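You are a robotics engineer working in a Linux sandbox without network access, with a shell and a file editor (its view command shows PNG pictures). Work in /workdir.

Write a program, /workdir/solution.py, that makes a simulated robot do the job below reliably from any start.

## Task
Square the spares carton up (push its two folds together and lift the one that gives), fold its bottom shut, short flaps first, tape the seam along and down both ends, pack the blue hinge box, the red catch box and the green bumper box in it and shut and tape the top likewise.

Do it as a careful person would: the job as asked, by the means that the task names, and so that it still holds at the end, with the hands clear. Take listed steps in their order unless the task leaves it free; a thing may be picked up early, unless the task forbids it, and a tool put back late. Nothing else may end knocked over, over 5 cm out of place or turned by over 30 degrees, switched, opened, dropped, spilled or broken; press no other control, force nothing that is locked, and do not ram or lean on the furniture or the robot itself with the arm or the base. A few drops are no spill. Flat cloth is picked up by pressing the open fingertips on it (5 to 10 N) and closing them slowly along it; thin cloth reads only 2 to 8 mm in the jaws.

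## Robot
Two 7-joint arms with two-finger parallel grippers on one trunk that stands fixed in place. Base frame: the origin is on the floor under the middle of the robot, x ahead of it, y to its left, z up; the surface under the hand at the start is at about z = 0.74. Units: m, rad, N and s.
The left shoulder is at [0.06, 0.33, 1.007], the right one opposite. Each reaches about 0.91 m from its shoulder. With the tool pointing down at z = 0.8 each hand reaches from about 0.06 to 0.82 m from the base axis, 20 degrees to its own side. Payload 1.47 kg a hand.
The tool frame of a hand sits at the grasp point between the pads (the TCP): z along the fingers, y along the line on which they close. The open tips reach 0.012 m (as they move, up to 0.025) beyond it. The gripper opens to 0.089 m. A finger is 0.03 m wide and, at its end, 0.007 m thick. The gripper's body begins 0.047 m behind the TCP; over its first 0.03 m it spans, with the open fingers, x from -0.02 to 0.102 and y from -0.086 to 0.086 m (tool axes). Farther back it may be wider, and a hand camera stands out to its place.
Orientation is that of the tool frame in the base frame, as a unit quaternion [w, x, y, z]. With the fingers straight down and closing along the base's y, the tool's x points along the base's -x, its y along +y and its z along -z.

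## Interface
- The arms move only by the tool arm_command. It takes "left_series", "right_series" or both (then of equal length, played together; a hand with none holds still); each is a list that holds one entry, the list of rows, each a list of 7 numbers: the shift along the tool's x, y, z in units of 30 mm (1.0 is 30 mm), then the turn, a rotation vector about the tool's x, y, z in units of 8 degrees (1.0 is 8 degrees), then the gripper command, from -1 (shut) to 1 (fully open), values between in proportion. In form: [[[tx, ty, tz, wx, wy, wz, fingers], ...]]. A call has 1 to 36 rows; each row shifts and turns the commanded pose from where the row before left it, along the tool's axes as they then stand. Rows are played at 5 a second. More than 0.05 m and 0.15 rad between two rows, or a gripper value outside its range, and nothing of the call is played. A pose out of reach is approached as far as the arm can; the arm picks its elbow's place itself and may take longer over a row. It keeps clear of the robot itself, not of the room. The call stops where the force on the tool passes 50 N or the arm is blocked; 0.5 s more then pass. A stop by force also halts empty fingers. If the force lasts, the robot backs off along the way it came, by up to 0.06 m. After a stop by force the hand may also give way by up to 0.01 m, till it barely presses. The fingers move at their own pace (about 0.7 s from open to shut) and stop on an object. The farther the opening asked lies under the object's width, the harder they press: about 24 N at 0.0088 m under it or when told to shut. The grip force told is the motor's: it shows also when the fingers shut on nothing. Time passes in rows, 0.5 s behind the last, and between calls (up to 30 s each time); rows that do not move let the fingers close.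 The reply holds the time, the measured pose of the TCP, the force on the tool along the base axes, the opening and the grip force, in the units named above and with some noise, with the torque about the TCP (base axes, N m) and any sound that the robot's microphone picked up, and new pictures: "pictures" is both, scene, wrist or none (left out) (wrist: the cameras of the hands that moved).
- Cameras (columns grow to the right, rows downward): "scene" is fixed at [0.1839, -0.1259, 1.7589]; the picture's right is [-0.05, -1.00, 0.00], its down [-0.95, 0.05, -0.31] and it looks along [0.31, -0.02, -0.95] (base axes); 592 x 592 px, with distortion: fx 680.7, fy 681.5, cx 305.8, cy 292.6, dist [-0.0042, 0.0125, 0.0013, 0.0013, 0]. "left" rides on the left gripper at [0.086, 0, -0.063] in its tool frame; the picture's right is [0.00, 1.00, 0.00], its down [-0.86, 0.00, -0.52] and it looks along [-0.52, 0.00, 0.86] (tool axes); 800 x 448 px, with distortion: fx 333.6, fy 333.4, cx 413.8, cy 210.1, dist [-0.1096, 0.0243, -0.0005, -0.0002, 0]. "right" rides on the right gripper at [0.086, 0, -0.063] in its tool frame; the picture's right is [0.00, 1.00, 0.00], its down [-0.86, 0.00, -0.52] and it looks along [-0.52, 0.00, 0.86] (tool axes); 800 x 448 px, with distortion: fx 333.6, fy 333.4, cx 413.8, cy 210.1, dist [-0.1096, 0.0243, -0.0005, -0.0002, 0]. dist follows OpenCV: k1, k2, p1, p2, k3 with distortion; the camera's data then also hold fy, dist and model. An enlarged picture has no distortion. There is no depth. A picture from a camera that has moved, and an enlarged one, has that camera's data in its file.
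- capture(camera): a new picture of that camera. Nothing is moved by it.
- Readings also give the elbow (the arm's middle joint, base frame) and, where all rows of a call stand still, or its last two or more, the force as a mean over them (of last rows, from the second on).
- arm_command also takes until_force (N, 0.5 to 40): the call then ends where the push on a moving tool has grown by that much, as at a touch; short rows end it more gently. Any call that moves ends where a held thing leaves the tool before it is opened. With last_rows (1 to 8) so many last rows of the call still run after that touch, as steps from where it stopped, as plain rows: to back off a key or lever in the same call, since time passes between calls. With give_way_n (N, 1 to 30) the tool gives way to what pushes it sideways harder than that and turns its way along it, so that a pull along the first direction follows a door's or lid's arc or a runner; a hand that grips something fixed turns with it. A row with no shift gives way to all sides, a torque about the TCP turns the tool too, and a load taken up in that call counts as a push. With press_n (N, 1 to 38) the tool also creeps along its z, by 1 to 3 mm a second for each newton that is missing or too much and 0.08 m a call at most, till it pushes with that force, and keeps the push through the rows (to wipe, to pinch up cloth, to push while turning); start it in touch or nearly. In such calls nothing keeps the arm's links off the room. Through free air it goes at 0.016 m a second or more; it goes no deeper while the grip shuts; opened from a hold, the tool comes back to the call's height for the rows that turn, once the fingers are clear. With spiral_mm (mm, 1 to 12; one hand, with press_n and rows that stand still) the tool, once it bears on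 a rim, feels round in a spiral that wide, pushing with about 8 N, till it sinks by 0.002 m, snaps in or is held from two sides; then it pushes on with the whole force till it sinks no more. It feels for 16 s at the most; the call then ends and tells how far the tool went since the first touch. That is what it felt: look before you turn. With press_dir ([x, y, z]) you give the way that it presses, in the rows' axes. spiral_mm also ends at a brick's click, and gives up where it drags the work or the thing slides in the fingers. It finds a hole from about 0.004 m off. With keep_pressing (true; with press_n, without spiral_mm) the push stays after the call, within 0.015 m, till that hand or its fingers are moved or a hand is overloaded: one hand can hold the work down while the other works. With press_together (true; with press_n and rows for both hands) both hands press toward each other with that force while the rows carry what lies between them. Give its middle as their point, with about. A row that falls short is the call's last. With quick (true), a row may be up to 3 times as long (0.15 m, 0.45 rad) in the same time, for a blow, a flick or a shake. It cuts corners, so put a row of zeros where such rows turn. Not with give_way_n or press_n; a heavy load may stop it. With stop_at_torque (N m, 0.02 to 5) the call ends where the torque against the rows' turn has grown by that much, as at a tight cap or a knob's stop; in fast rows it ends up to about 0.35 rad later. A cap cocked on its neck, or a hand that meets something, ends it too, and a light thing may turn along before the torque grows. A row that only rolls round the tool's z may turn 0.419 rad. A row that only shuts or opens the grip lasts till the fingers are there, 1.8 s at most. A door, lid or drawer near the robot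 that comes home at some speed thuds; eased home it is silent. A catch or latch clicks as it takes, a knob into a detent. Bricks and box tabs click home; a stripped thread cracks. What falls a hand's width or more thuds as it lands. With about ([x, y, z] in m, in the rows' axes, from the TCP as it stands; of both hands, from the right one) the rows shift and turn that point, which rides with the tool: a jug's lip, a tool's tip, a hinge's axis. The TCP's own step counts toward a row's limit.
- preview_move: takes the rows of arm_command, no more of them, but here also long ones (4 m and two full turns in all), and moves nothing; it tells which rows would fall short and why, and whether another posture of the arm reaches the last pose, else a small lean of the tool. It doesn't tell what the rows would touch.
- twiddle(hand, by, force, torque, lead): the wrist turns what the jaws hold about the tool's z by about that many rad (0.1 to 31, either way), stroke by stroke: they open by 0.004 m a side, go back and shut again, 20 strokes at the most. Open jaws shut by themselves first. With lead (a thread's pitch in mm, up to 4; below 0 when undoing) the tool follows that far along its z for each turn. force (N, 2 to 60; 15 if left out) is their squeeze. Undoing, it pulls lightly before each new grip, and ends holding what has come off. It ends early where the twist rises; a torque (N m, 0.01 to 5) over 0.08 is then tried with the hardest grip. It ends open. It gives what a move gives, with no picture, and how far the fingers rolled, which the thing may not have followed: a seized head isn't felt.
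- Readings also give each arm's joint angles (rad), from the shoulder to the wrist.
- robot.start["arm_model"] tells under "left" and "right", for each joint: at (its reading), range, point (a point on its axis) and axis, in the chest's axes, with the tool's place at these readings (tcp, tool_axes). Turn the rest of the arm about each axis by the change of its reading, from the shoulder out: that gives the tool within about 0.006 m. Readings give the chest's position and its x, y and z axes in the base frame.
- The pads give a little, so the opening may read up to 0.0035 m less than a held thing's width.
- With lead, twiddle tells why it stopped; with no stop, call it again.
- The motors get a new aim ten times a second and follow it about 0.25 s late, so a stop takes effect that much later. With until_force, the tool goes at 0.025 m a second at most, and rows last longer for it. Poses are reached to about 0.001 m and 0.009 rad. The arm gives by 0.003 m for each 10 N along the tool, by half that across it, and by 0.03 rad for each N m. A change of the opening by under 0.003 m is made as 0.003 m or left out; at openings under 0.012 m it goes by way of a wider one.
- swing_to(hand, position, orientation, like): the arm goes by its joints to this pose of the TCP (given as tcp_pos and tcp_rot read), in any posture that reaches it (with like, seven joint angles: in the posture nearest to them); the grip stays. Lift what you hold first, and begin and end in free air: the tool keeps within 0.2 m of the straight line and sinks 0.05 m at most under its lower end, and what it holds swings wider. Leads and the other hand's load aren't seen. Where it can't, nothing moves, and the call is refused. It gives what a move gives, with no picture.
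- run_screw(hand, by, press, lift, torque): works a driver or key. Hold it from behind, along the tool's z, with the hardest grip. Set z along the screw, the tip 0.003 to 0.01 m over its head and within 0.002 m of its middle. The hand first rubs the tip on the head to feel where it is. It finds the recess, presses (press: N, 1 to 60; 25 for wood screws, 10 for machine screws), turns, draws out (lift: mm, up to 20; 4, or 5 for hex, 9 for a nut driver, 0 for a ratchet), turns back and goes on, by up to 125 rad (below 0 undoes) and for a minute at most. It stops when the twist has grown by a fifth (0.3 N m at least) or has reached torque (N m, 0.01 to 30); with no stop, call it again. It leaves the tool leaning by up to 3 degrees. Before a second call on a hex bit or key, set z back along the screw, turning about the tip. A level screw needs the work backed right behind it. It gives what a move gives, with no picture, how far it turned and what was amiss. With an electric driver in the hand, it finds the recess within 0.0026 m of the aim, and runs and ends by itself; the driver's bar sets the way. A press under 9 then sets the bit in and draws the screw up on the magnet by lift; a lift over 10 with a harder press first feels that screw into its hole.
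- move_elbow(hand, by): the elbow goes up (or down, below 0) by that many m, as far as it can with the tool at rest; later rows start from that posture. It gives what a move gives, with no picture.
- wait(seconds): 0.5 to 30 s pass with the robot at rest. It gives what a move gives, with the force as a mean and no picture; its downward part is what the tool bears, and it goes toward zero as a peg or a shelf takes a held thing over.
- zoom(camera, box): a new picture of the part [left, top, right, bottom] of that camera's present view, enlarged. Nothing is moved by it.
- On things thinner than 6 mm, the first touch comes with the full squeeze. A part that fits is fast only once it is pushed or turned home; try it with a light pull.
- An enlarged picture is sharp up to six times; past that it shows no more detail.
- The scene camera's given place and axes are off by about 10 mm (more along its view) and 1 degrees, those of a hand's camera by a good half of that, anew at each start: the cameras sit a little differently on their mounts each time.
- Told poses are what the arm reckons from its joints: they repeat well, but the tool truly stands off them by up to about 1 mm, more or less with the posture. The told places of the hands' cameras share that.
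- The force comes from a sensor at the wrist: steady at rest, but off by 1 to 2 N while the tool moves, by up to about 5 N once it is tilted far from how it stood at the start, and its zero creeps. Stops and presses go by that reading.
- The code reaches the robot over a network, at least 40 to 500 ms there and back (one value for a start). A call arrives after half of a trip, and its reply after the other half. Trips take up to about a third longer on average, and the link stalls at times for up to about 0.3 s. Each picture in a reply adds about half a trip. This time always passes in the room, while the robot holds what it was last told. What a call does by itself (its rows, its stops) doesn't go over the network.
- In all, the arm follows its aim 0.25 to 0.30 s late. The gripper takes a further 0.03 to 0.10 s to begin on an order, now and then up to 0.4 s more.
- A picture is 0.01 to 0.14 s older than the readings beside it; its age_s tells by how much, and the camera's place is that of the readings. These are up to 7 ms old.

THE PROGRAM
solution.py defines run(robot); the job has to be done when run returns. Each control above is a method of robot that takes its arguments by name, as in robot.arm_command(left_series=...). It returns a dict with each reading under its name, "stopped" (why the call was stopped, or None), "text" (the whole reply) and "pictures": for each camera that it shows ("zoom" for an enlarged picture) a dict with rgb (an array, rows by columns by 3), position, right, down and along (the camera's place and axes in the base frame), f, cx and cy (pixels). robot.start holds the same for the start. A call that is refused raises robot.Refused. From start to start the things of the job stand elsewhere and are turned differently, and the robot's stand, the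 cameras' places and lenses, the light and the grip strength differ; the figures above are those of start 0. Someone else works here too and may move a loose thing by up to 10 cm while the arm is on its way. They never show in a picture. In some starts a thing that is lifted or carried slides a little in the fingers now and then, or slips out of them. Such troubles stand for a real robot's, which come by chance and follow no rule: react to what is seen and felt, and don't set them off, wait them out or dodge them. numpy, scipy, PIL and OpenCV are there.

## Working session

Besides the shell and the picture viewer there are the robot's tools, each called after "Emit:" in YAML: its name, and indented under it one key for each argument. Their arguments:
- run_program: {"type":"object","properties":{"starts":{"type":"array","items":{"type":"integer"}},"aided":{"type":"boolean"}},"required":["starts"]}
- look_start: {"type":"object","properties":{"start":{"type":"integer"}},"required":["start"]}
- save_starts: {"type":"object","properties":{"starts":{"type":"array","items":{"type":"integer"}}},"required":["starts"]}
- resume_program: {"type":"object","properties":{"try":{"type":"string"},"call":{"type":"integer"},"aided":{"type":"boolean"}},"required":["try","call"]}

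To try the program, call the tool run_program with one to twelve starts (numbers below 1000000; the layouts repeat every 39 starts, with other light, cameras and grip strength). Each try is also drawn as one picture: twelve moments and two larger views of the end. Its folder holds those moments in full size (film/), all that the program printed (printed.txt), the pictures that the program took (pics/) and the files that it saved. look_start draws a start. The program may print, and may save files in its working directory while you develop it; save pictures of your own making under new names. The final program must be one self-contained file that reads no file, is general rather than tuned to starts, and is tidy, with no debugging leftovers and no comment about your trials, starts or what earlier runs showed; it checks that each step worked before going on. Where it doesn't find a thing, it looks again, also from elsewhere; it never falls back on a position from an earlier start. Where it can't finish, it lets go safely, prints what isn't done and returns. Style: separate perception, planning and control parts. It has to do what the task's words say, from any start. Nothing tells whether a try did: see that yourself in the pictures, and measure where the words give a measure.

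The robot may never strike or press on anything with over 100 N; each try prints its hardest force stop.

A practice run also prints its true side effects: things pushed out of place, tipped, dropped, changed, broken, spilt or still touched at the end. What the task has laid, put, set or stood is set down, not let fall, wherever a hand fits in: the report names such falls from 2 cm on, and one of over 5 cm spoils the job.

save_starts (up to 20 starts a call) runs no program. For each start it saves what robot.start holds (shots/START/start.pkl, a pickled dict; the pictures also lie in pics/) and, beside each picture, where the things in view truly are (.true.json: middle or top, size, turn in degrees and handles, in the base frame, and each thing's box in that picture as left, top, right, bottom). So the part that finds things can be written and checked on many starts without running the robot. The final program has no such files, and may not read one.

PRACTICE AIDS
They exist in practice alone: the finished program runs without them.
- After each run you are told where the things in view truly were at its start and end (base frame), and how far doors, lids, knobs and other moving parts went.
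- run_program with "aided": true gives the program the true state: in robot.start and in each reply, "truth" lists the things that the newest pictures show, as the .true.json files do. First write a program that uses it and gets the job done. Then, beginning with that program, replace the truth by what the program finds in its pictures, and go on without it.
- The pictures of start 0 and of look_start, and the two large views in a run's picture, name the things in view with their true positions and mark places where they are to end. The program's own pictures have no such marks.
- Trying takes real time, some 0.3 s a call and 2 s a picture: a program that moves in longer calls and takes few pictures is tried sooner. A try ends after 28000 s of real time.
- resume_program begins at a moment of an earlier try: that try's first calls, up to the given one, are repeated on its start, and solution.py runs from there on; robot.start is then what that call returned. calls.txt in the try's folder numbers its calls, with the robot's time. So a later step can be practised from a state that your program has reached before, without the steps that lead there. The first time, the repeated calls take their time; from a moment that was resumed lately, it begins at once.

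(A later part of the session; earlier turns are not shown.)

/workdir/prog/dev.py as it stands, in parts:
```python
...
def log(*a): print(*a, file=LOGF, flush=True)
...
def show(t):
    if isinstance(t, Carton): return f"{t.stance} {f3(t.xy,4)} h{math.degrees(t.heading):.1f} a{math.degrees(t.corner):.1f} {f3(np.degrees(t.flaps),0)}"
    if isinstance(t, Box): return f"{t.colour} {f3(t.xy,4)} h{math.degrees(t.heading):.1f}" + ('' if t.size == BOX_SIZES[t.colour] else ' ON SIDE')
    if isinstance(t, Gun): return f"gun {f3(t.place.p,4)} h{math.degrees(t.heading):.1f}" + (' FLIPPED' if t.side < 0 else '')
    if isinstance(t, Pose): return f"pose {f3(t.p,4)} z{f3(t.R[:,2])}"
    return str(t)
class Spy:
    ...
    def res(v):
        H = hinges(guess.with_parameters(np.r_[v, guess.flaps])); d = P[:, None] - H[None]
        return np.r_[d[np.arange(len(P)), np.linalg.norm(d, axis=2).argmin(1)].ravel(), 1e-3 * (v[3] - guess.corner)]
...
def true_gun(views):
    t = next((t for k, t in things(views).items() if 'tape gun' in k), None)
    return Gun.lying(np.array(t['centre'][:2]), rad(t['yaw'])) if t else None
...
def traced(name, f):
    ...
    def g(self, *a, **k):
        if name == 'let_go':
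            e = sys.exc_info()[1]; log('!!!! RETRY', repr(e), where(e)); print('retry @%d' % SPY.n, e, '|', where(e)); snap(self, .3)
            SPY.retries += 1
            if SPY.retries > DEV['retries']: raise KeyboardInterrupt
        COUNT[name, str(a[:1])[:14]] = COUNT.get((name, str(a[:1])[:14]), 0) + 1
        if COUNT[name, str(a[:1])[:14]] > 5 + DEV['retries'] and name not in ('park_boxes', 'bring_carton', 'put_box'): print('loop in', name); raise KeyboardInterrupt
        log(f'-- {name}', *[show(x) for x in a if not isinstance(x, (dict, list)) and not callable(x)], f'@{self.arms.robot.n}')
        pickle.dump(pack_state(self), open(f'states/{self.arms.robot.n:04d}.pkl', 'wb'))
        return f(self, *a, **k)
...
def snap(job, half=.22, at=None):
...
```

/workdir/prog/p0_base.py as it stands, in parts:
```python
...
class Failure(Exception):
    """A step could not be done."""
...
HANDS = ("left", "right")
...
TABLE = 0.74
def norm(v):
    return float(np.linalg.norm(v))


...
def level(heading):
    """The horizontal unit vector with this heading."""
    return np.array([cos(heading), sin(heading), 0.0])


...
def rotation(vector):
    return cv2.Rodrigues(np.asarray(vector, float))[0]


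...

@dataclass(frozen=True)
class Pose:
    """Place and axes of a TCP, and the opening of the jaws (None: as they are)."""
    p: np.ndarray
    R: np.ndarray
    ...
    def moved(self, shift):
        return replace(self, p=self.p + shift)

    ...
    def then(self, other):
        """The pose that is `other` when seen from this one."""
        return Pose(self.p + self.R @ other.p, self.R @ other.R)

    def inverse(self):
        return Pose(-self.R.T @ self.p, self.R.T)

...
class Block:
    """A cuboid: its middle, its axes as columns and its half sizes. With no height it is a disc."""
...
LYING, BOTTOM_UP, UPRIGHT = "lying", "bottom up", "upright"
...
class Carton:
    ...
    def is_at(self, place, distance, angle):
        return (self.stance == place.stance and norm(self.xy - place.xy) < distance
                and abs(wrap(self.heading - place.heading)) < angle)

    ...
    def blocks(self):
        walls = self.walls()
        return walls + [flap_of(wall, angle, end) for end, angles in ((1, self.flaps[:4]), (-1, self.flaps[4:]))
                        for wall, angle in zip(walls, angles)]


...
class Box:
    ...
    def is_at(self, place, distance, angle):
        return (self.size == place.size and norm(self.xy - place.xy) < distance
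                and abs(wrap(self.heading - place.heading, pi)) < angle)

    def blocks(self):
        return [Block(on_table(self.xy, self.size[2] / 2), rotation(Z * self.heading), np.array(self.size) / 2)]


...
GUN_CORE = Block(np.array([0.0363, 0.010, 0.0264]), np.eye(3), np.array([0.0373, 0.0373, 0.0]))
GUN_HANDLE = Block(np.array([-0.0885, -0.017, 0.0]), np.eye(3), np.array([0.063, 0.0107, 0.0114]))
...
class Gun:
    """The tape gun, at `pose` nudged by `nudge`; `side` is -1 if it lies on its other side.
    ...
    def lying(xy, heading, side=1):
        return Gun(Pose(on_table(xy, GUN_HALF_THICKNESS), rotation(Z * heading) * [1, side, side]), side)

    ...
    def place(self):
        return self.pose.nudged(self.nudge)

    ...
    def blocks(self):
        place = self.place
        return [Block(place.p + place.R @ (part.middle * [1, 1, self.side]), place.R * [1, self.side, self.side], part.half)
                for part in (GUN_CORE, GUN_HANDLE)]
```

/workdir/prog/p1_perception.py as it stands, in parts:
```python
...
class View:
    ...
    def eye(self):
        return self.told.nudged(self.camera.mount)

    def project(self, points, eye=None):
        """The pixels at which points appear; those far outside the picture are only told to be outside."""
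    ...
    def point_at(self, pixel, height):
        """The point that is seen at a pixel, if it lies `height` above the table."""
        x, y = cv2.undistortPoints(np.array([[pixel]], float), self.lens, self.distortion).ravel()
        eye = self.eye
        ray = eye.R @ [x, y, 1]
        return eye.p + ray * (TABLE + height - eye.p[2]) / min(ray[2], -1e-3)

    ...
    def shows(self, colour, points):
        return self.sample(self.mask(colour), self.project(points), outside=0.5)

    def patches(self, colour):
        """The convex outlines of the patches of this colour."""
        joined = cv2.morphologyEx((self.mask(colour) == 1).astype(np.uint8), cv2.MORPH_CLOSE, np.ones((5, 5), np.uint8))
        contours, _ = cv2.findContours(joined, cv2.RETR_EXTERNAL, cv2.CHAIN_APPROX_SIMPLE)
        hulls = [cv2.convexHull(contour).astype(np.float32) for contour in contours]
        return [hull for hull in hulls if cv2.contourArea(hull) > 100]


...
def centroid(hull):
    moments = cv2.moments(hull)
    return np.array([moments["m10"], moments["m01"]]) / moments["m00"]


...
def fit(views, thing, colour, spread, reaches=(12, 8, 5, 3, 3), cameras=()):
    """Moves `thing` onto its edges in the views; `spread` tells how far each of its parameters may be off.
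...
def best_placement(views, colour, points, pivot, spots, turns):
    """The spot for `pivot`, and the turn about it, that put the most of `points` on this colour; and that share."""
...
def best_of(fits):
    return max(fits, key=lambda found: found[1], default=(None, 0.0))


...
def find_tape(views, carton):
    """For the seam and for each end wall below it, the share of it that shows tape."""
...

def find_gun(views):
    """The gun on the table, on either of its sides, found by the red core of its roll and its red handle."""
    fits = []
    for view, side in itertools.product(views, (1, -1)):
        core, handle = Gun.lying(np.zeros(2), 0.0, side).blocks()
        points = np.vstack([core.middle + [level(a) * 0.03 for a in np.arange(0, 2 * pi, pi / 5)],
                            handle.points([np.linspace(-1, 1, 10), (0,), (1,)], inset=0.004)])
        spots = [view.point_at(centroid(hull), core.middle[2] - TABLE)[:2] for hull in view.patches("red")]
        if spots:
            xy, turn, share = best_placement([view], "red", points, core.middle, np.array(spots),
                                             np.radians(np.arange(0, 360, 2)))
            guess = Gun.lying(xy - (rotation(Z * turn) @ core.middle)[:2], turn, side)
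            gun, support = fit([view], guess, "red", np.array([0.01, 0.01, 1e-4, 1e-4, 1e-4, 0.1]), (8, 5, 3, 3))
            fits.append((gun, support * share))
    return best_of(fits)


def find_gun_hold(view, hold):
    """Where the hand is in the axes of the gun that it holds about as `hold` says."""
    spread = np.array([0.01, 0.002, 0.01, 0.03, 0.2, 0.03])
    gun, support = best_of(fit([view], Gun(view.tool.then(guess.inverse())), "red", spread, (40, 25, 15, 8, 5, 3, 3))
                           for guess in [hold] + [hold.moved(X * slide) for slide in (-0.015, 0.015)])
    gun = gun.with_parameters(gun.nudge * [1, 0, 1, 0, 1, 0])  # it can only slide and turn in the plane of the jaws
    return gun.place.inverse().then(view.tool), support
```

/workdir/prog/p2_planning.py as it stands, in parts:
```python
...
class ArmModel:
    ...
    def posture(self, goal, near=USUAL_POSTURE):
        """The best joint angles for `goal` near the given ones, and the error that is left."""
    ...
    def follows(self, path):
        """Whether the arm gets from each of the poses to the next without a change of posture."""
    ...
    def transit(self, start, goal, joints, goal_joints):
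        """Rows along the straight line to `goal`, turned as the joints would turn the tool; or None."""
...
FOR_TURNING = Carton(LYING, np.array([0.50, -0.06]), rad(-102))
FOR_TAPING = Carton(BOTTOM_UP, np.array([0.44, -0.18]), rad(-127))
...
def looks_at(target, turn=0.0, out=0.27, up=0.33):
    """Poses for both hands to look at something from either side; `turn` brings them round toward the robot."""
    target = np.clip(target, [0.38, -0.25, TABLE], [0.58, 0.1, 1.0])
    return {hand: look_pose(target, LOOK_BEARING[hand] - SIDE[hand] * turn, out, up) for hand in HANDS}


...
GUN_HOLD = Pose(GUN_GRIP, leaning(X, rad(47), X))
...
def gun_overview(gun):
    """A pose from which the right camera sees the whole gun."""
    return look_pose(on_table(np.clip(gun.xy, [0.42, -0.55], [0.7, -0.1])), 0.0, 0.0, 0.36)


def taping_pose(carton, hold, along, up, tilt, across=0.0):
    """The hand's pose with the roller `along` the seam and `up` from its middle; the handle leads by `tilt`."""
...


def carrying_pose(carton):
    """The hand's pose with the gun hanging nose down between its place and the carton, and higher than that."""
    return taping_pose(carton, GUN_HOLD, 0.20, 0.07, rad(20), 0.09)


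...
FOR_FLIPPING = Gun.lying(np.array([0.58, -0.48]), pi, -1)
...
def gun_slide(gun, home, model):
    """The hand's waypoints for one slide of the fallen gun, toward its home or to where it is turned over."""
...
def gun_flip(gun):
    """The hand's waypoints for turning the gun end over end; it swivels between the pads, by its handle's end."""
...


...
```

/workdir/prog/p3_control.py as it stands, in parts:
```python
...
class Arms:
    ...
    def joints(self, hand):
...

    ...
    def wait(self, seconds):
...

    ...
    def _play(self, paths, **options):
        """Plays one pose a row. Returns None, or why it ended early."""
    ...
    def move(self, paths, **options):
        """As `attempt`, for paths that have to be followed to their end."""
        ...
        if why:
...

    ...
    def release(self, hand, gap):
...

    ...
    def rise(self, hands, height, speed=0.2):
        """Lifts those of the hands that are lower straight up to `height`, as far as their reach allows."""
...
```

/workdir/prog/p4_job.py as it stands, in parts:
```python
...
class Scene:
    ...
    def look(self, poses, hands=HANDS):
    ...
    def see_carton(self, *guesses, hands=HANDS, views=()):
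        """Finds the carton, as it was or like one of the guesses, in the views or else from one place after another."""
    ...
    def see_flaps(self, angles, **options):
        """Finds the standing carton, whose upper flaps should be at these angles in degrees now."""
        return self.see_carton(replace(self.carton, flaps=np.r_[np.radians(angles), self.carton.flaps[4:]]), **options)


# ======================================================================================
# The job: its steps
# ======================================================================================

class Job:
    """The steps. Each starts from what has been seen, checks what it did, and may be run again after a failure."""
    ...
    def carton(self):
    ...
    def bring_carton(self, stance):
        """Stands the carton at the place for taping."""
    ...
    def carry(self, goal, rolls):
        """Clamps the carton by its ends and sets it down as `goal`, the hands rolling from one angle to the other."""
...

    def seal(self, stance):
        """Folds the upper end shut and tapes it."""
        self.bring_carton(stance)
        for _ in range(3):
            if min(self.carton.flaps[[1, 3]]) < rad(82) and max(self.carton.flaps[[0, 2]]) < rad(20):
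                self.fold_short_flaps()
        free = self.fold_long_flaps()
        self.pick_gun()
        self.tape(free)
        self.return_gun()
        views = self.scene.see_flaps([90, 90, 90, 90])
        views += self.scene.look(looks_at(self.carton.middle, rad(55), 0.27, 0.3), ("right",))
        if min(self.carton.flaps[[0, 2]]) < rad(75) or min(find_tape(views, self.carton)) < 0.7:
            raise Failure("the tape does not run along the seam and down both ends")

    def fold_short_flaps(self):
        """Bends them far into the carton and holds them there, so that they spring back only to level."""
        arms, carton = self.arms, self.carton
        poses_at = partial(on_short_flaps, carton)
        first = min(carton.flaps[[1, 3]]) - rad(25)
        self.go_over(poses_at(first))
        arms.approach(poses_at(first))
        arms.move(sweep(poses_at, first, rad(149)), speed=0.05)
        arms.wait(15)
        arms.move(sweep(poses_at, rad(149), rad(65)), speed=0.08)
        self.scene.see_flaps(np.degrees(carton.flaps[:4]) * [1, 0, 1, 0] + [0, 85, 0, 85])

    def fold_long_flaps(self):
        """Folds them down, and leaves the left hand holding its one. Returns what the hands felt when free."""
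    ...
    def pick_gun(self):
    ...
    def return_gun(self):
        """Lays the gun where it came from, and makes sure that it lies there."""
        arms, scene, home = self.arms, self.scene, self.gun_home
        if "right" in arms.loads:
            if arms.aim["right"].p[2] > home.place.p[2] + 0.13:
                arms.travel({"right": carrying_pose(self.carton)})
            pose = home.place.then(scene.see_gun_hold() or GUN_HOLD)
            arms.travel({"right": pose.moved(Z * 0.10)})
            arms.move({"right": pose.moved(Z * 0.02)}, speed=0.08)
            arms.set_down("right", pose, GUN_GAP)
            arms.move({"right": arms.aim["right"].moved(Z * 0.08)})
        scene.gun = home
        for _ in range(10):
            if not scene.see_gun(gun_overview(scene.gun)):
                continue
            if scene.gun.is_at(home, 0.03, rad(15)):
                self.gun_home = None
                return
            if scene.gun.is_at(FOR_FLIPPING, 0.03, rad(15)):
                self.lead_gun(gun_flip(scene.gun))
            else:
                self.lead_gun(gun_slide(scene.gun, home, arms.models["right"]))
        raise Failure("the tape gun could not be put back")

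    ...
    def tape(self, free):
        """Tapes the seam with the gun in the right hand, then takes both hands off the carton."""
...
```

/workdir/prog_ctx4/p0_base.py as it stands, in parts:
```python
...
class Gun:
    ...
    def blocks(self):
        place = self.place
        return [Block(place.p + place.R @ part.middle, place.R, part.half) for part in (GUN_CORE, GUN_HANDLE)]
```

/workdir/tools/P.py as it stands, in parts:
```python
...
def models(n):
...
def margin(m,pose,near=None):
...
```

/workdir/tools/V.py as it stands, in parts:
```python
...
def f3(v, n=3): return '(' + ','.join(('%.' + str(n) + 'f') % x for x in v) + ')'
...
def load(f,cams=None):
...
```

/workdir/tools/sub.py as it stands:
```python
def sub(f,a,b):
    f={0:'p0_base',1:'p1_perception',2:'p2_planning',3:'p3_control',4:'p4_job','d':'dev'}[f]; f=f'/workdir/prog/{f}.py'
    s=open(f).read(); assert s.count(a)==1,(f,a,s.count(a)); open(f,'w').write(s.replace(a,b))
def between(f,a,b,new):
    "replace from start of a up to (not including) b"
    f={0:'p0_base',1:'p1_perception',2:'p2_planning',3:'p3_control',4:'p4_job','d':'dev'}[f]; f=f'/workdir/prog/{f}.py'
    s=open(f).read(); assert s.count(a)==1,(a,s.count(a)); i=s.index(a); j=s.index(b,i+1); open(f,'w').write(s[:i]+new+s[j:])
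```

```bash
cd /workdir && cat > /tmp/a.py <<'E'
exec(open('/workdir/tools/V.py').read())
m=models(0)['right']
p=gun_flip(FOR_FLIPPING); print('flip',m.follows(p),[margin(m,x)[:2] for x in p])
for xy in ((.42,-.55),(.7,-.55),(.7,-.1),(.42,-.1)): print(xy,margin(m,gun_overview(Gun.lying(np.array(xy),0))))
rng=np.random.default_rng(1)
for k in range(14):
    home=Gun.lying(np.array([rng.uniform(.52,.77),rng.uniform(-.58,-.4)]),rad(rng.uniform(-20,20)))
    g=Gun.lying(np.array([rng.uniform(.33,.75),rng.uniform(-.6,-.1)]),rng.uniform(-pi,pi),rng.choice([1,-1])); o=show(g); t0=time.time()
    try:
      for i in range(10):
        if g.is_at(home,.03,rad(15)): o+=' HOME'; break
        if g.is_at(FOR_FLIPPING,.03,rad(15)): g=Gun.lying(g.xy,0.); o+=' flip'; continue
        p=gun_slide(g,home,m); e=p[-1].then(p[0].inverse()).then(g.place); g=Gun(e,g.side); o+=f' h{math.degrees(g.heading):.0f}'
    except Failure as e: o+=' '+str(e)
    print(o,f'{time.time()-t0:.1f}s')
for f in ['061:0012_find_gun','061:0173_find_gun','061:0223_find_gun','060:0426_find_gun','060:0476_find_gun']:
    try: vs,mm=load(f)
    except IndexError: print('no',f); continue
    r=find_gun(vs); print(f,show(r[0]),r[1],show(mm['result']))
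E
python3 /tmp/a.py; ls runs/061*/looks | grep find_gun_[0-9]
```

```text
flip True [(0.08, np.float64(1.03)), (0.08, np.float64(1.23)), (0.08, np.float64(1.47)), (0.08, np.float64(1.57)), (0.08, np.float64(0.59)), (0.08, np.float64(0.6)), (0.08, np.float64(0.59)), (0.08, np.float64(0.56)), (0.08, np.float64(0.48))]
(0.42, -0.55) (0.08, np.float64(0.51), array([-0.25, -0.67, -0.47,  2.65,  0.08,  0.68, -0.75]))
(0.7, -0.55) (0.08, np.float64(0.94), array([-0.33,  0.23, -0.06,  1.85,  0.39,  0.59, -0.66]))
(0.7, -0.1) (0.08, np.float64(0.95), array([ 0.35,  0.24,  0.07,  1.83, -0.4 ,  0.6 ,  0.69]))
(0.42, -0.1) (0.08, np.float64(0.53), array([ 0.25, -0.64,  0.49,  2.63, -0.09,  0.68,  0.78]))
gun (0.7284,-0.4441,0.7690) h-27.6 h-14 HOME 0.3s
gun (0.6465,-0.3309,0.7690) h-61.3 FLIPPED h-180 flip h-19 HOME 0.5s
gun (0.3863,-0.3984,0.7690) h-106.8 FLIPPED h-180 flip h-2 HOME 0.5s
gun (0.7419,-0.1192,0.7690) h80.9 h-1 h-1 HOME 0.5s
gun (0.7374,-0.3420,0.7690) h-138.3 h-14 h-14 HOME 0.6s
gun (0.3466,-0.3357,0.7690) h-14.6 FLIPPED h-180 flip h17 HOME 0.9s
gun (0.5790,-0.4700,0.7690) h122.4 FLIPPED h180 flip h14 HOME 0.8s
gun (0.6742,-0.2584,0.7690) h103.4 FLIPPED h180 flip h-14 HOME 0.8s
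gun (0.3643,-0.1724,0.7690) h130.1 FLIPPED h180 flip h-12 HOME 0.7s
gun (0.6012,-0.2400,0.7690) h120.8 FLIPPED h180 flip h-20 HOME 0.8s
gun (0.6681,-0.1182,0.7690) h-125.8 h-60 h6 h6 HOME 1.7s
gun (0.3403,-0.2633,0.7690) h150.9 h4 h4 HOME 0.5s
gun (0.4331,-0.2157,0.7690) h-103.8 FLIPPED h-180 flip h6 HOME 0.5s
gun (0.4876,-0.4416,0.7690) h68.9 FLIPPED h180 flip h-13 HOME 0.8s
061:0012_find_gun gun (0.6119,-0.4075,0.7690) h13.8 0.9440596394228576 gun (0.6119,-0.4075,0.7690) h13.8
061:0173_find_gun gun (0.6099,-0.4040,0.7690) h9.7 0.6336239212273831 gun (0.6099,-0.4040,0.7690) h9.7
061:0223_find_gun gun (0.6120,-0.4021,0.7690) h9.5 0.9278889445404122 gun (0.6120,-0.4021,0.7690) h9.5
060:0426_find_gun gun (0.6485,-0.4058,0.7690) h0.4 0.7397614654822589 gun (0.6485,-0.4058,0.7690) h0.4
060:0476_find_gun gun (0.6483,-0.4070,0.7690) h-0.7 0.8702770662028482 gun (0.6483,-0.4070,0.7690) h-0.7
0012_find_gun_7.pkl
0173_find_gun_55.pkl
0223_find_gun_63.pkl
0369_find_gun_108.pkl
0419_find_gun_116.pkl
```

```bash
cd /workdir && cat > exp/drop.py <<'E'
def experiment(job):
    arms, scene = job.arms, job.scene
    if isinstance(job.gun_home, Pose): job.gun_home = Gun(job.gun_home)
    for k, share in enumerate((0.35, 0.6, 0.8)):
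        if k: job.pick_gun()
        m = arms.models['right']; goal = carrying_pose(job.carton)
        path = m.transit(arms.aim['right'], goal, arms.joints('right'), m.posture(goal, arms.joints('right'))[0])
        arms._play({'right': path[:int(share * len(path))]})
        log('DROP', share, show(arms.aim['right']))
        arms.release('right', 0.03); arms.wait(1.5); snap(job, .3)
        log([t for t in arms.robot.truth if 'gun' in t['name']])
        arms.rise(HANDS, 1.0, speed=0.06)
        job.return_gun()
E
sed -i "s/COUNT\[name, str(a\[:1\])\[:14\]\] > 5 + DEV\['retries'\] and name not in (/COUNT[name, str(a[:1])[:14]] > 5 + DEV['retries'] and name not in ('lead_gun', /" prog/dev.py; ls runs/057*/states runs/058*/states; tools/mk.py -r 3 -s 057:225 -x exp/drop.py
```

```text
runs/057_start29/states:
0198.pkl
0217.pkl
0225.pkl
0227.pkl

runs/058_start29/states:
0254.pkl
built 2155
```

Emit:
resume_program:
  try: "057_start29"
  call: 225
  aided: true

```text
start 29: the program ran to its end; ended at 540 s after 17 calls; force stops 0; side effects: none; picture: runs/062_start29/film.png
truly, at the start (base frame, m): blue hinge box middle [0.907, 0.241, 0.758], turned 82.0 degrees; spares carton inside top [0.631, 0.2, 0.813], turned -175.0 degrees; red catch box middle [0.841, 0.023, 0.759], turned -176.0 degrees; green bumper box middle [0.864, -0.097, 0.754], turned -96.0 degrees; spares carton back top flap middle [0.502, 0.058, 0.751], turned to 0.0 degrees (shut 90.0, open 0.0); spares carton right top flap middle [0.472, 0.059, 0.744], turned to -0.0 degrees (shut 90.0, open 0.0); spares carton back bottom flap middle [0.488, 0.23, 0.751], turned to 0.0 degrees (shut 90.0, open 0.0); spares carton right bottom flap middle [0.458, 0.223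, 0.744], turned to -0.0 degrees (shut 90.0, open 0.0); spares carton back wall middle [0.495, 0.144, 0.751], turned to 178.0 degrees (shut 90.0, open 0.0); spares carton right wall middle [0.465, 0.141, 0.744], turned to 2.0 degrees (shut 90.0, open 0.0); spares carton front top flap middle [0.642, 0.07, 0.742], turned to 0.0 degrees (shut 90.0, open 0.0); spares carton left top flap middle [0.671, 0.076, 0.748], turned to 0.0 degrees (shut 90.0, open 0.0); spares carton front bottom flap middle [0.627, 0.242, 0.742], turned to 0.0 degrees (shut 90.0, open 0.0); spares carton left bottom flap middle [0.657, 0.24, 0.748], turned to 0.0 degrees (shut 90.0, open 0.0); spares carton left wall middle [0.664, 0.158, 0.748], turned to 2.0 degrees (shut 90.0, open 0.0)
truly, at the end (base frame, m): spares carton middle [0.391, -0.136, 0.861], turned -127.0 degrees; blue hinge box middle [0.615, 0.31, 0.758], turned 10.0 degrees; spares carton inside top [0.449, -0.179, 0.906], turned -127.0 degrees; red catch box middle [0.497, 0.31, 0.759], turned -170.0 degrees; green bumper box middle [0.69, 0.211, 0.754], turned -80.0 degrees; spares carton front bottom flap middle [0.414, -0.153, 0.934], turned to 52.3 degrees (shut 90.0, open 0.0); spares carton back bottom flap middle [0.484, -0.205, 0.934], turned to 52.8 degrees (shut 90.0, open 0.0); spares carton right bottom flap middle [0.409, -0.232, 0.907], turned to 92.2 degrees (shut 90.0, open 0.0); spares carton left bottom flap middle [0.489, -0.126, 0.91], turned to 87.3 degrees (shut 90.0, open 0.0); spares carton right wall middle [0.388, -0.26, 0.861], turned to 90.3 degrees (shut 90.0, open 0.0); spares carton left wall middle [0.51, -0.098, 0.861], turned to 90.3 degrees (shut 90.0, open 0.0); spares carton back wall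 middle [0.507, -0.222, 0.861], turned to 89.7 degrees (shut 90.0, open 0.0); spares carton front top flap middle [0.392, -0.137, 0.775], turned to 1.9 degrees (shut 90.0, open 0.0); spares carton right top flap middle [0.387, -0.26, 0.779], turned to -0.1 degrees (shut 90.0, open 0.0); spares carton left top flap middle [0.51, -0.098, 0.779], turned to 0.0 degrees (shut 90.0, open 0.0); spares carton back top flap middle [0.506, -0.221, 0.775], turned to 1.1 degrees (shut 90.0, open 0.0)
truly, parts that move: spares carton back top flap turns from 90 (shut) to 0 (open) degrees: 0 at the start, 0 to 1.1 on the way, 1.1 at the end; spares carton right top flap turns from 90 (shut) to 0 (open) degrees: -0 at the start, -0.1 to -0 on the way, -0.1 at the end; spares carton back bottom flap turns from 90 (shut) to 0 (open) degrees: 0 at the start, 0 to 52.9 on the way, 52.8 at the end; spares carton right bottom flap turns from 90 (shut) to 0 (open) degrees: -0 at the start, -0 to 92.2 on the way, 92.2 at the end; spares carton back wall turns from 90 (shut) to 0 (open) degrees: 178 at the start, 87.7 to 178 on the way, 89.7 at the end; spares carton right wall turns from 90 (shut) to 0 (open) degrees: 2 at the start, 2 to 92.3 on the way, 90.3 at the end; spares carton front top flap turns from 90 (shut) to 0 (open) degrees: 0 at the start, 0 to 1.9 on the way, 1.9 at the end; spares carton left top flap turns from 90 (shut) to 0 (open) degrees: 0 at the start, 0 to 0 on the way, 0 at the end
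FAILED Failure('the tape gun was nowhere to be seen') experiment>return_gun>see_gun>search
```

```bash
cd /workdir; cat runs/062*/log.txt | cut -c1-300; ls runs/062*/pics | tail
```

```text
[226] 521s x6 |l F(-1.3,-0.9,19.8) |r F(0.1,0.4,-4.1) e(-0,1,-1) g22.0
DROP 0.35 pose (0.5199,-0.4214,0.9756) z(0.549,0.473,-0.689)
[227] 523s x3 |l F(-1.4,-1.7,19.9) |r F(-0.0,0.7,0.4)
[228] 525s wait |l F(-1.2,-1.3,19.5)
   snap frbf=90 ribf=92 lebf=90 babf=53 riw=92 lew=92 baw=88 frtf=1 letf=0
[{'name': 'red tape gun', 'centre': [0.496, -0.307, 0.767], 'size': [0.307, 0.125, 0.058], 'yaw': 44.0, 'tilt': 176, 'foot_top_z': [0.727, 0.808], 'handles': [[0.417, -0.359, 0.761]]}]
[230] 527s x7 |l F(0.3,-0.4,-0.1) |r F(0.0,0.3,0.3)
-- return_gun @230
[231] 528s x2 |r F(-0.2,0.4,0.2)
[232] 530s x7 |r F(-0.3,0.3,0.2)
[233] 531s x3 |r F(-0.1,0.7,0.4)
  >> find_gun[1] gun (0.4964,-0.3229,0.7690) h-122.9 FLIPPED s=0.04 0.2s
[235] 533s x2 |r F(-0.2,0.6,0.1)
[236] 534s x5 |r F(-0.2,0.6,0.2)
  >> find_gun[1] gun (0.5401,0.2450,0.7690) h-161.6 s=0.10 ERR (44.1,552.0,-0.0) r(0.0,0.0,154.4) 0.2s
[238] 536s x5 |r F(-0.3,0.6,0.2)
  >> find_gun[1] gun (0.5539,0.2507,0.7690) h-165.4 s=0.18 ERR (57.9,557.7,0.0) r(0.0,0.0,150.6) 0.2s
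[240] 540s x10 |r F(-0.0,0.7,0.3)
  >> find_gun[1] gun (0.5218,0.2516,0.7690) h-158.1 s=0.11 0.2s
FAILED Failure('the tape gun was nowhere to be seen') in experiment>return_gun>see_gun>search
   snap frbf=52 babf=53 ribf=92 lebf=87 riw=90 lew=90 baw=90 frtf=2 ritf=-0 letf=0 batf=1
end @242 cpu 2
278_right.json
278_right.png
281_right.json
281_right.png
283_right.json
283_right.png
285_right.json
285_right.png
286_zoom.json
286_zoom.png
```

View /workdir/runs/062_start29/film.png

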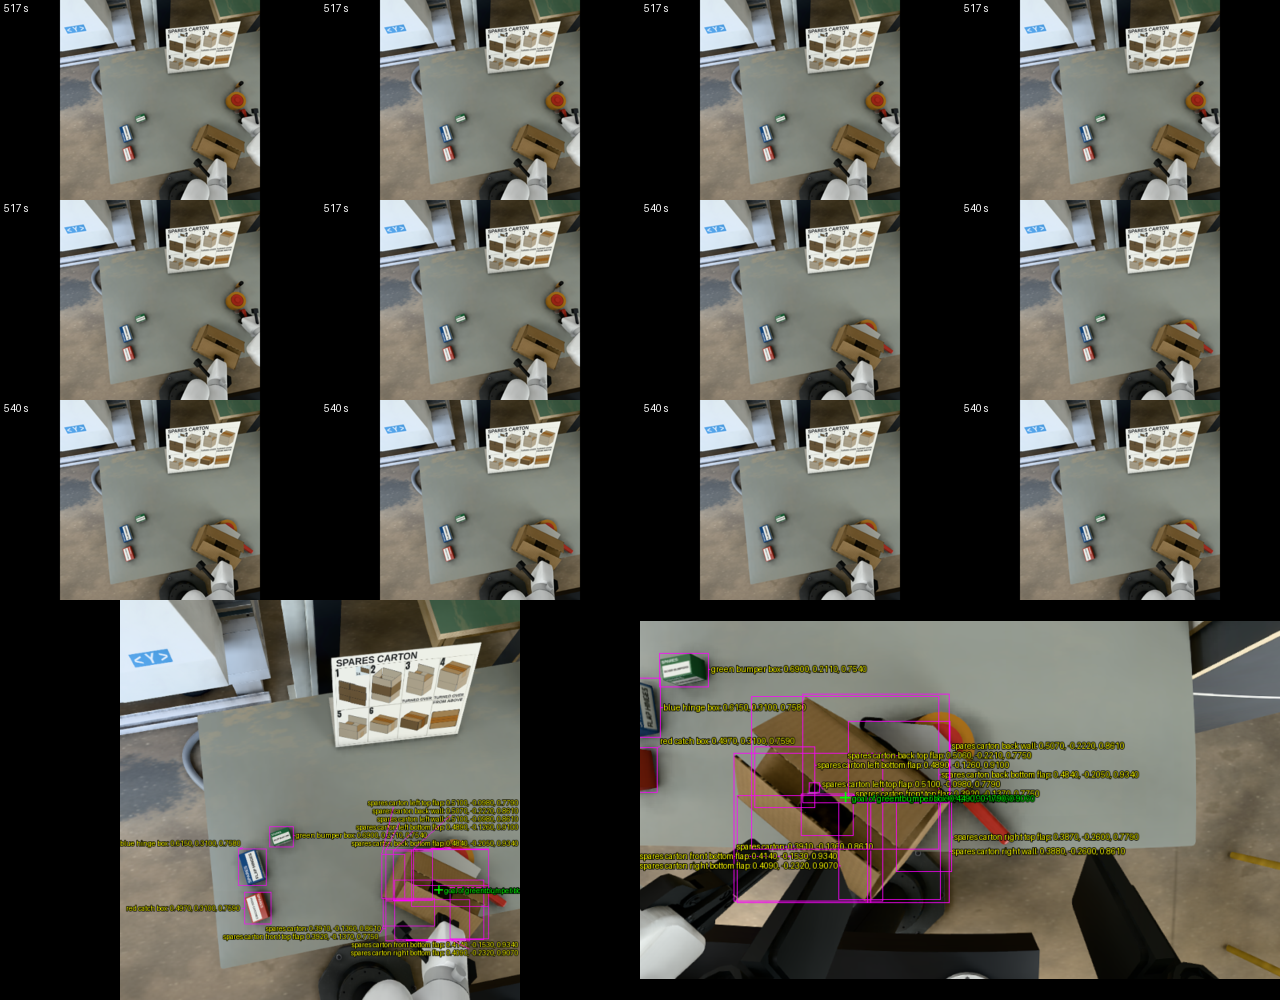

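```bash
cd /workdir && python3 - <<'E'
import cv2,numpy as np
a=cv2.imread('runs/062_start29/pics/278_right.png'); b=cv2.imread('runs/062_start29/pics/281_right.png')
print(a.shape)
f=lambda a:(255*(cv2.resize(a[100:400,200:560],None,fx=2.2,fy=2.2,interpolation=cv2.INTER_CUBIC)/255.)**.75).astype('u1')
cv2.imwrite('out/m.png',np.hstack([f(a),f(b)]))
E
```

```text
(448, 800, 3)
```

View /workdir/out/m.png

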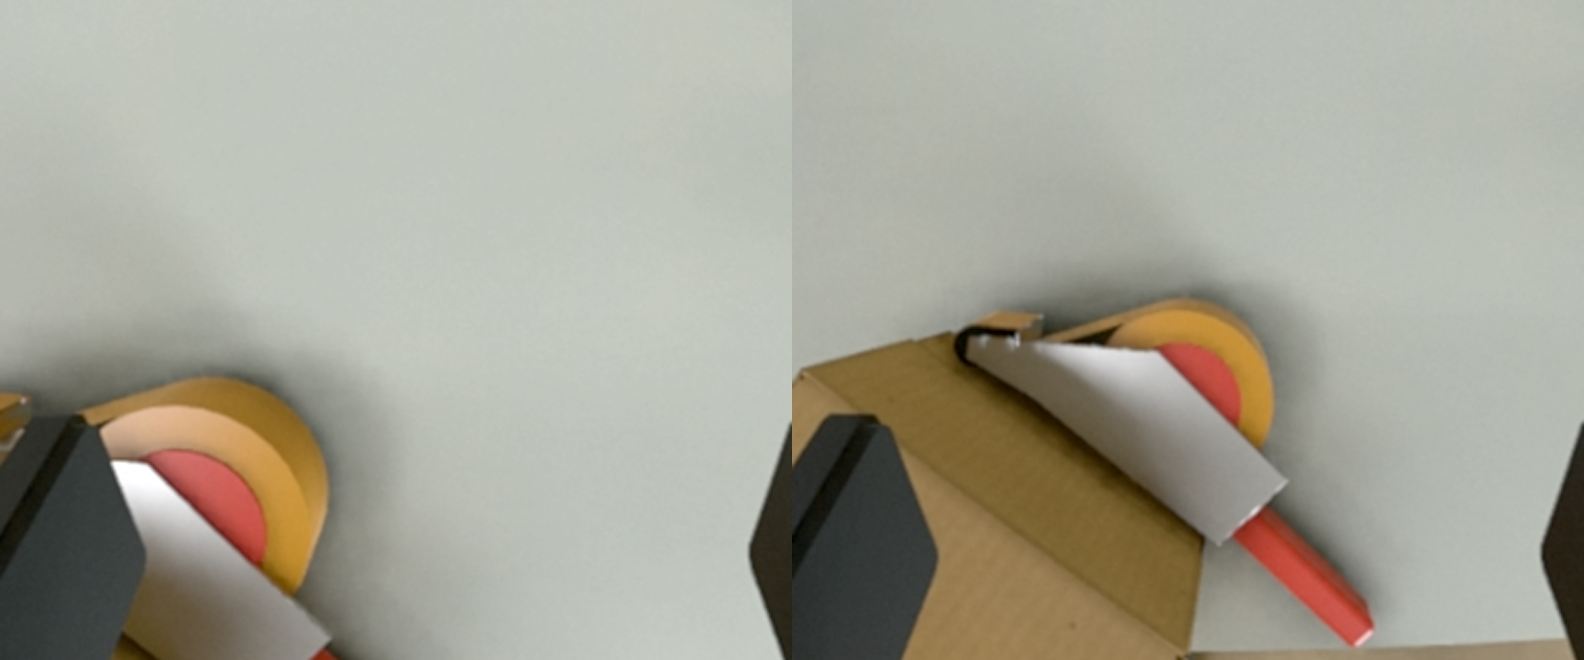

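```bash
cd /workdir && cat > /tmp/a.py <<'E'
exec(open('/workdir/tools/V.py').read())
vs,mm=load('062:0237_find_gun'); v=vs[0]
g=Gun.lying(np.array([.496,-.307]),rad(44),-1).place
g=Pose(g.p-Z*.002,g.R@rotation(Y*rad(4)))
print(g.p+g.R@[-.094,-.017,0])
ims=[]
for z in (-.029,-.011):
    a,b=np.meshgrid(np.arange(-.17,.17,.0004),np.arange(-.08,.08,.0004))
    P=g.p+np.stack([a,b,a*0+z],-1)@g.R.T; px=v.project(P).astype('f4'); im=cv2.remap(v.raw['rgb'][...,::-1].copy(),px[...,0],px[...,1],cv2.INTER_CUBIC)
    for x in np.arange(-.16,.17,.02): cv2.line(im,(int((x+.17)/.0004),0),(int((x+.17)/.0004),400),(255,255,0) if abs(x)<1e-6 else (90,90,90),1)
    for y in np.arange(-.06,.07,.02): cv2.line(im,(0,int((y+.08)/.0004)),(850,int((y+.08)/.0004)),(255,255,0) if abs(y)<1e-6 else (90,90,90),1)
    ims.append(im)
cv2.imwrite('out/m.png',np.vstack(ims))
m=models(0)['right']
for st in (BOTTOM_UP,UPRIGHT):
  c=replace(FOR_TAPING,stance=st,xy=np.array([.452,-.18]))
  for al,ac in ((.2,.09),(.1,.12),(.1,.16),(.05,.12),(.05,.16),(0,.12),(0,.16),(-.05,.1),(-.05,.14),(-.13,0)):
    o=[]
    for tilt in (20,35):
        p=taping_pose(c,GUN_HOLD,al,.07,rad(tilt),ac); com=p.then(GUN_HOLD.inverse()).then(Pose(np.array([.018,0,0]),np.eye(3))).p
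        o.append(f'{f3(com,2)} {margin(m,p)[0]} {margin(m,p)[1]}')
    print(st,al,ac,o)
E
python3 /tmp/a.py
```

```text
[ 0.41673758 -0.35991005  0.76044289]
bottom up 0.2 0.09 ['(0.41,-0.39,1.12) 0.06 0.72', '(0.39,-0.42,1.11) 0.08 0.72']
bottom up 0.1 0.12 ['(0.49,-0.33,1.12) 0.04 0.78', '(0.47,-0.36,1.11) 0.08 0.82']
bottom up 0.1 0.16 ['(0.52,-0.35,1.12) 0.01 0.66', '(0.50,-0.38,1.11) 0.04 0.77']
bottom up 0.05 0.12 ['(0.52,-0.29,1.12) 0.03 0.81', '(0.50,-0.32,1.11) 0.08 0.89']
bottom up 0.05 0.16 ['(0.55,-0.31,1.12) 0 0.59', '(0.53,-0.34,1.11) 0.04 0.84']
bottom up 0 0.12 ['(0.55,-0.25,1.12) 0.02 0.83', '(0.53,-0.28,1.11) 0.06 0.96']
bottom up 0 0.16 ['(0.58,-0.27,1.12) -0.01 0.66', '(0.56,-0.30,1.11) 0.04 0.89']
bottom up -0.05 0.1 ['(0.57,-0.20,1.12) 0.02 0.9', '(0.54,-0.22,1.11) 0.08 1.05']
bottom up -0.05 0.14 ['(0.60,-0.22,1.12) -0.01 0.67', '(0.58,-0.25,1.11) 0.04 0.97']
bottom up -0.13 0 ['(0.53,-0.07,1.12) 0.04 1.15', '(0.51,-0.10,1.11) 0.08 1.29']
upright 0.2 0.09 ['(0.41,-0.39,1.05) 0.08 0.92', '(0.39,-0.42,1.04) 0.08 0.91']
upright 0.1 0.12 ['(0.49,-0.33,1.05) 0.08 0.97', '(0.47,-0.36,1.04) 0.08 1.0']
upright 0.1 0.16 ['(0.52,-0.35,1.05) 0.04 0.89', '(0.50,-0.38,1.04) 0.08 0.94']
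upright 0.05 0.12 ['(0.52,-0.29,1.05) 0.06 1.0', '(0.50,-0.32,1.04) 0.08 1.05']
upright 0.05 0.16 ['(0.55,-0.31,1.05) 0.04 0.92', '(0.53,-0.34,1.04) 0.08 1.0']
upright 0 0.12 ['(0.55,-0.25,1.05) 0.06 1.03', '(0.53,-0.28,1.04) 0.08 1.11']
upright 0 0.16 ['(0.58,-0.27,1.05) 0.02 0.93', '(0.56,-0.30,1.04) 0.06 1.05']
upright -0.05 0.1 ['(0.57,-0.20,1.05) 0.04 1.09', '(0.54,-0.22,1.04) 0.08 1.19']
upright -0.05 0.14 ['(0.60,-0.22,1.05) 0.02 0.96', '(0.58,-0.25,1.04) 0.08 1.14']
upright -0.13 0 ['(0.53,-0.07,1.05) 0.08 1.32', '(0.51,-0.10,1.04) 0.08 1.36']
```

View /workdir/out/m.png

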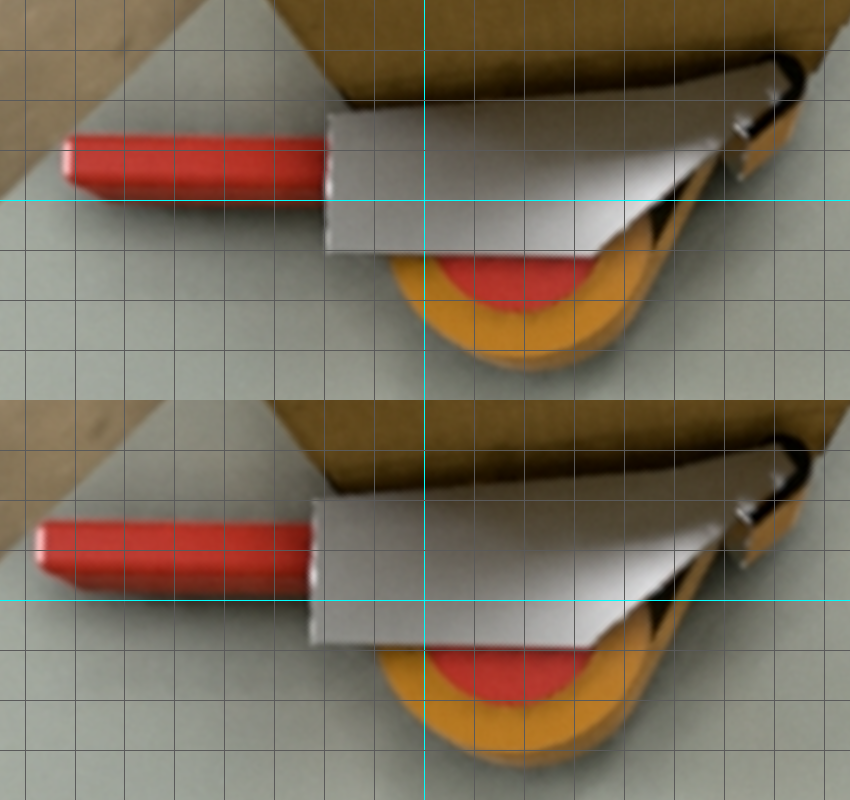

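```bash
cd /workdir && python3 - <<'E'
exec(open('/workdir/tools/sub.py').read())
sub(0,'''        return [Block(place.p + place.R @ (part.middle * [1, 1, self.side]), place.R * [1, self.side, self.side], part.half)
                for part in (GUN_CORE, GUN_HANDLE)]''','''        return [Block(place.p + place.R @ part.middle, place.R, part.half)
                for part in ([GUN_CORE, GUN_HANDLE] if self.side > 0 else [GUN_HANDLE_BELOW])]''')
sub(0,'''

@dataclass(frozen=True)
class Gun:''','''# On its other side a plate leaves only this of the handle to be seen, and a rim of the core.
GUN_HANDLE_BELOW = Block(np.array([-0.096, -0.017, 0.0]), np.eye(3), np.array([0.0555, 0.0107, 0.0114]))
GUN_CORE_BELOW = Block(np.array([0.037, 0.032, -0.0264]), np.eye(3), np.array([0.018, 0.004, 0.0]))


@dataclass(frozen=True)
class Gun:''')
between(1,'def find_gun(views)','def find_gun_hold','''def find_gun(views):
    """The gun on the table, on either of its sides, found by the red core of its roll and its red handle."""
    cores = {1: GUN_CORE.middle + [level(a) * 0.03 for a in np.arange(0, 2 * pi, pi / 5)],
             -1: GUN_CORE_BELOW.points([np.linspace(-1, 1, 5), (-1, 1), (0,)])}
    fits = []
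    for view, side in itertools.product(views, cores):
        model = Gun.lying(np.zeros(2), 0.0, side)
        core = model.place.p + cores[side] @ model.place.R.T
        points = np.vstack([core, model.blocks()[-1].points([np.linspace(-1, 1, 10), (0,), (side,)], inset=0.004)])
        pivot = core.mean(0)
        spots = [view.point_at(centroid(hull), pivot[2] - TABLE)[:2] for hull in view.patches("red")]
        if spots:
            xy, turn, share = best_placement([view], "red", points, pivot, np.array(spots), np.radians(np.arange(0, 360, 2)))
            guess = Gun.lying(xy - (rotation(Z * turn) @ pivot)[:2], turn, side)
            gun, support = fit([view], guess, "red", np.array([0.01, 0.01, 1e-4, 1e-4, 1e-4, 0.1]), (8, 5, 3, 3))
            covered = view.shows("red", gun.place.p + gun.place.R @ (GUN_CORE.middle * [1, 0, side])) < 1
            fits.append((gun, support * share * (side > 0 or covered)))
    return best_of(fits)


''')
sub(2,'''    """The hand's pose with the gun hanging nose down between its place and the carton, and higher than that."""
    return taping_pose(carton, GUN_HOLD, 0.20, 0.07, rad(20), 0.09)''','''    """The hand's pose with the gun hanging nose down over the table beside the carton, and higher than that."""
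    return taping_pose(carton, GUN_HOLD, 0.05, 0.085, rad(32), 0.14)''')
sub(4,'''            arms.move({"right": arms.aim["right"].moved(Z * 0.08)})
        scene.gun = home
''','''            arms.move({"right": arms.aim["right"].moved(Z * 0.08)})
        elif self.carton.xy[1] < FOR_TURNING.xy[1] - 0.05:  # it has fallen: the hand needs room beside it
            scene.see_carton()
            self.carry(replace(FOR_TURNING, stance=self.carton.stance, flaps=self.carton.flaps), np.radians([15, 15]))
        scene.gun = home
''')
between(4,'    def seal(self, stance):','    def fold_short_flaps','''    def seal(self, stance):
        """Folds the upper end shut and tapes it."""
        self.bring_carton(stance)
        if min(self.carton.flaps[[0, 2]]) > rad(75) and self.scene.see_tape():
            return
        for _ in range(3):
            if min(self.carton.flaps[[1, 3]]) < rad(82) and max(self.carton.flaps[[0, 2]]) < rad(20):
                self.fold_short_flaps()
        free = self.fold_long_flaps()
        self.pick_gun()
        self.tape(free)
        self.return_gun()
        if not self.scene.see_tape():
            raise Failure("the tape does not run along the seam and down both ends")

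''')
sub(4,'''self.carton.flaps[4:]]), **options)
''','''self.carton.flaps[4:]]), **options)

    def see_tape(self):
        """Tells whether the carton's upper end is shut, with tape along the seam and down both ends."""
        views = self.see_flaps([90, 90, 90, 90])
        views += self.look(looks_at(self.carton.middle, rad(55), 0.27, 0.3), ("right",))
        return min(self.carton.flaps[[0, 2]]) > rad(75) and min(find_tape(views, self.carton)) > 0.7
''')
E
cat > /tmp/a.py <<'E'
exec(open('/workdir/tools/V.py').read())
for f in sorted(glob.glob('runs/06[012]*/looks/*find_gun_[0-9]*')):
    vs,mm=load(f)
    r=find_gun(vs); print(f[5:8],f.split('/')[-1][:4],show(r[0]),round(r[1],2),show(true_gun(vs)))
m=models(0)['right']
G=np.array([(x,y,z) for x,y in ((.1535,-.05),(.14,-.0625),(.13,-.02),(.034,.0625),(.07,.05),(0,.05),(-.038,-.035),(.05,-.04),(-.15,-.017)) for z in (-.029,.029)])
for st in (BOTTOM_UP,UPRIGHT):
  c=replace(FOR_TAPING,stance=st,xy=np.array([.458,-.19]),flaps=np.radians([90,90,53,90,0,0,0,0])); res=[]
  for n in range(39):
    t=[t for f in glob.glob(f'shots/{n}/pics/*scene*.true.json')+glob.glob(f'shots/{n}/*scene*.true.json')+glob.glob(f'shots/{n}/**/*.true.json',recursive=True) for t in (lambda j:j if isinstance(j,list) else j.get('things',[]))(json.load(open(f))) if 'gun' in t['name']]
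    if not t: continue
    g=Gun.lying(np.array(t[0]['centre'][:2]),rad(t[0]['yaw'])); a=g.place.then(GUN_HOLD).moved(Z*.1); b=carrying_pose(c)
    ja,_=m.posture(a); jb,_=m.posture(b,ja); path=m.transit(a,b,ja,jb)
    P=np.vstack([(lambda q:q.p+G@q.R.T)(p.then(GUN_HOLD.inverse())) for p in path])
    d=min(np.linalg.norm(np.maximum(abs((P-B.middle)@B.axes)-B.half,0),axis=1).min() for B in c.blocks())
    res.append((round(d,3),n,round(P[:,2].min()-TABLE,3),m.follows([a]+path[::3]),len(path)))
  print(st,len(res),sorted(res)[:6],min(r[2] for r in res),all(r[3] for r in res),max(r[4] for r in res))
E
python3 /tmp/a.py
```

```text
Traceback (most recent call last):
  File "/tmp/a.py", line 4, in <module>
    r=find_gun(vs); print(f[5:8],f.split('/')[-1][:4],show(r[0]),round(r[1],2),show(true_gun(vs)))
  File "<string>", line 696, in find_gun
  File "<string>", line 400, in shows
  File "<string>", line 387, in sample
RuntimeError: input and output rank must be > 0
```

```bash
cd /workdir && python3 - <<'E'
exec(open('/workdir/tools/sub.py').read())
sub(1,'''            covered = view.shows("red", gun.place.p + gun.place.R @ (GUN_CORE.middle * [1, 0, side])) < 1
            fits.append((gun, support * share * (side > 0 or covered)))''','''            plate = gun.place.p + [GUN_CORE.middle * [1, 0, -1]] @ gun.place.R.T
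            if side > 0 or view.shows("red", plate)[0] < 1:
                fits.append((gun, support * share))''')
E
python3 /tmp/a.py
```

```text
060 0426 gun (0.6485,-0.4058,0.7690) h0.4 0.74 gun (0.6490,-0.4030,0.7690) h-1.0
060 0476 gun (0.6483,-0.4070,0.7690) h-0.7 0.87 gun (0.6500,-0.4050,0.7690) h0.0
061 0012 gun (0.6119,-0.4075,0.7690) h13.8 0.94 gun (0.6080,-0.4090,0.7690) h13.0
061 0173 gun (0.6099,-0.4040,0.7690) h9.7 0.63 gun (0.6080,-0.4090,0.7690) h13.0
061 0223 gun (0.6120,-0.4021,0.7690) h9.5 0.93 gun (0.6080,-0.4040,0.7690) h9.0
061 0369 gun (0.6109,-0.4003,0.7690) h6.3 0.63 None
061 0419 gun (0.6131,-0.3989,0.7690) h8.3 0.73 gun (0.6090,-0.4000,0.7690) h6.0
062 0234 gun (0.4957,-0.3185,0.7690) h55.8 FLIPPED 0.16 None
062 0237 gun (0.4998,-0.3030,0.7690) h44.0 FLIPPED 0.65 gun (0.4960,-0.3070,0.7690) h44.0
062 0239 gun (0.5539,0.2507,0.7690) h-165.4 0.18 gun (0.4960,-0.3070,0.7690) h44.0
062 0241 gun (0.4931,-0.3075,0.7690) h43.3 FLIPPED 0.87 None
bottom up 16 [(np.float64(0.083), 7, np.float64(0.11), True, 22), (np.float64(0.083), 8, np.float64(0.111), True, 22), (np.float64(0.083), 9, np.float64(0.109), True, 22), (np.float64(0.083), 10, np.float64(0.115), True, 18), (np.float64(0.083), 11, np.float64(0.11), True, 22), (np.float64(0.083), 16, np.float64(0.111), True, 22)] 0.102 True 37
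upright 16 [(np.float64(0.083), 7, np.float64(0.11), True, 18), (np.float64(0.083), 8, np.float64(0.11), True, 18), (np.float64(0.083), 9, np.float64(0.107), True, 22), (np.float64(0.083), 10, np.float64(0.112), True, 18), (np.float64(0.083), 11, np.float64(0.11), True, 18), (np.float64(0.083), 16, np.float64(0.111), True, 18)] 0.101 True 31
```

```bash
cd /workdir && sed -i 's/(0.35, 0.6, 0.8)/(0.35, 0.7, 1.0)/; s/        if k: job.pick_gun()/        if k: job.bring_carton(BOTTOM_UP); job.pick_gun()/' exp/drop.py && tools/mk.py -r 3 -s 057:225 -x exp/drop.py
```

```text
built 2171
```

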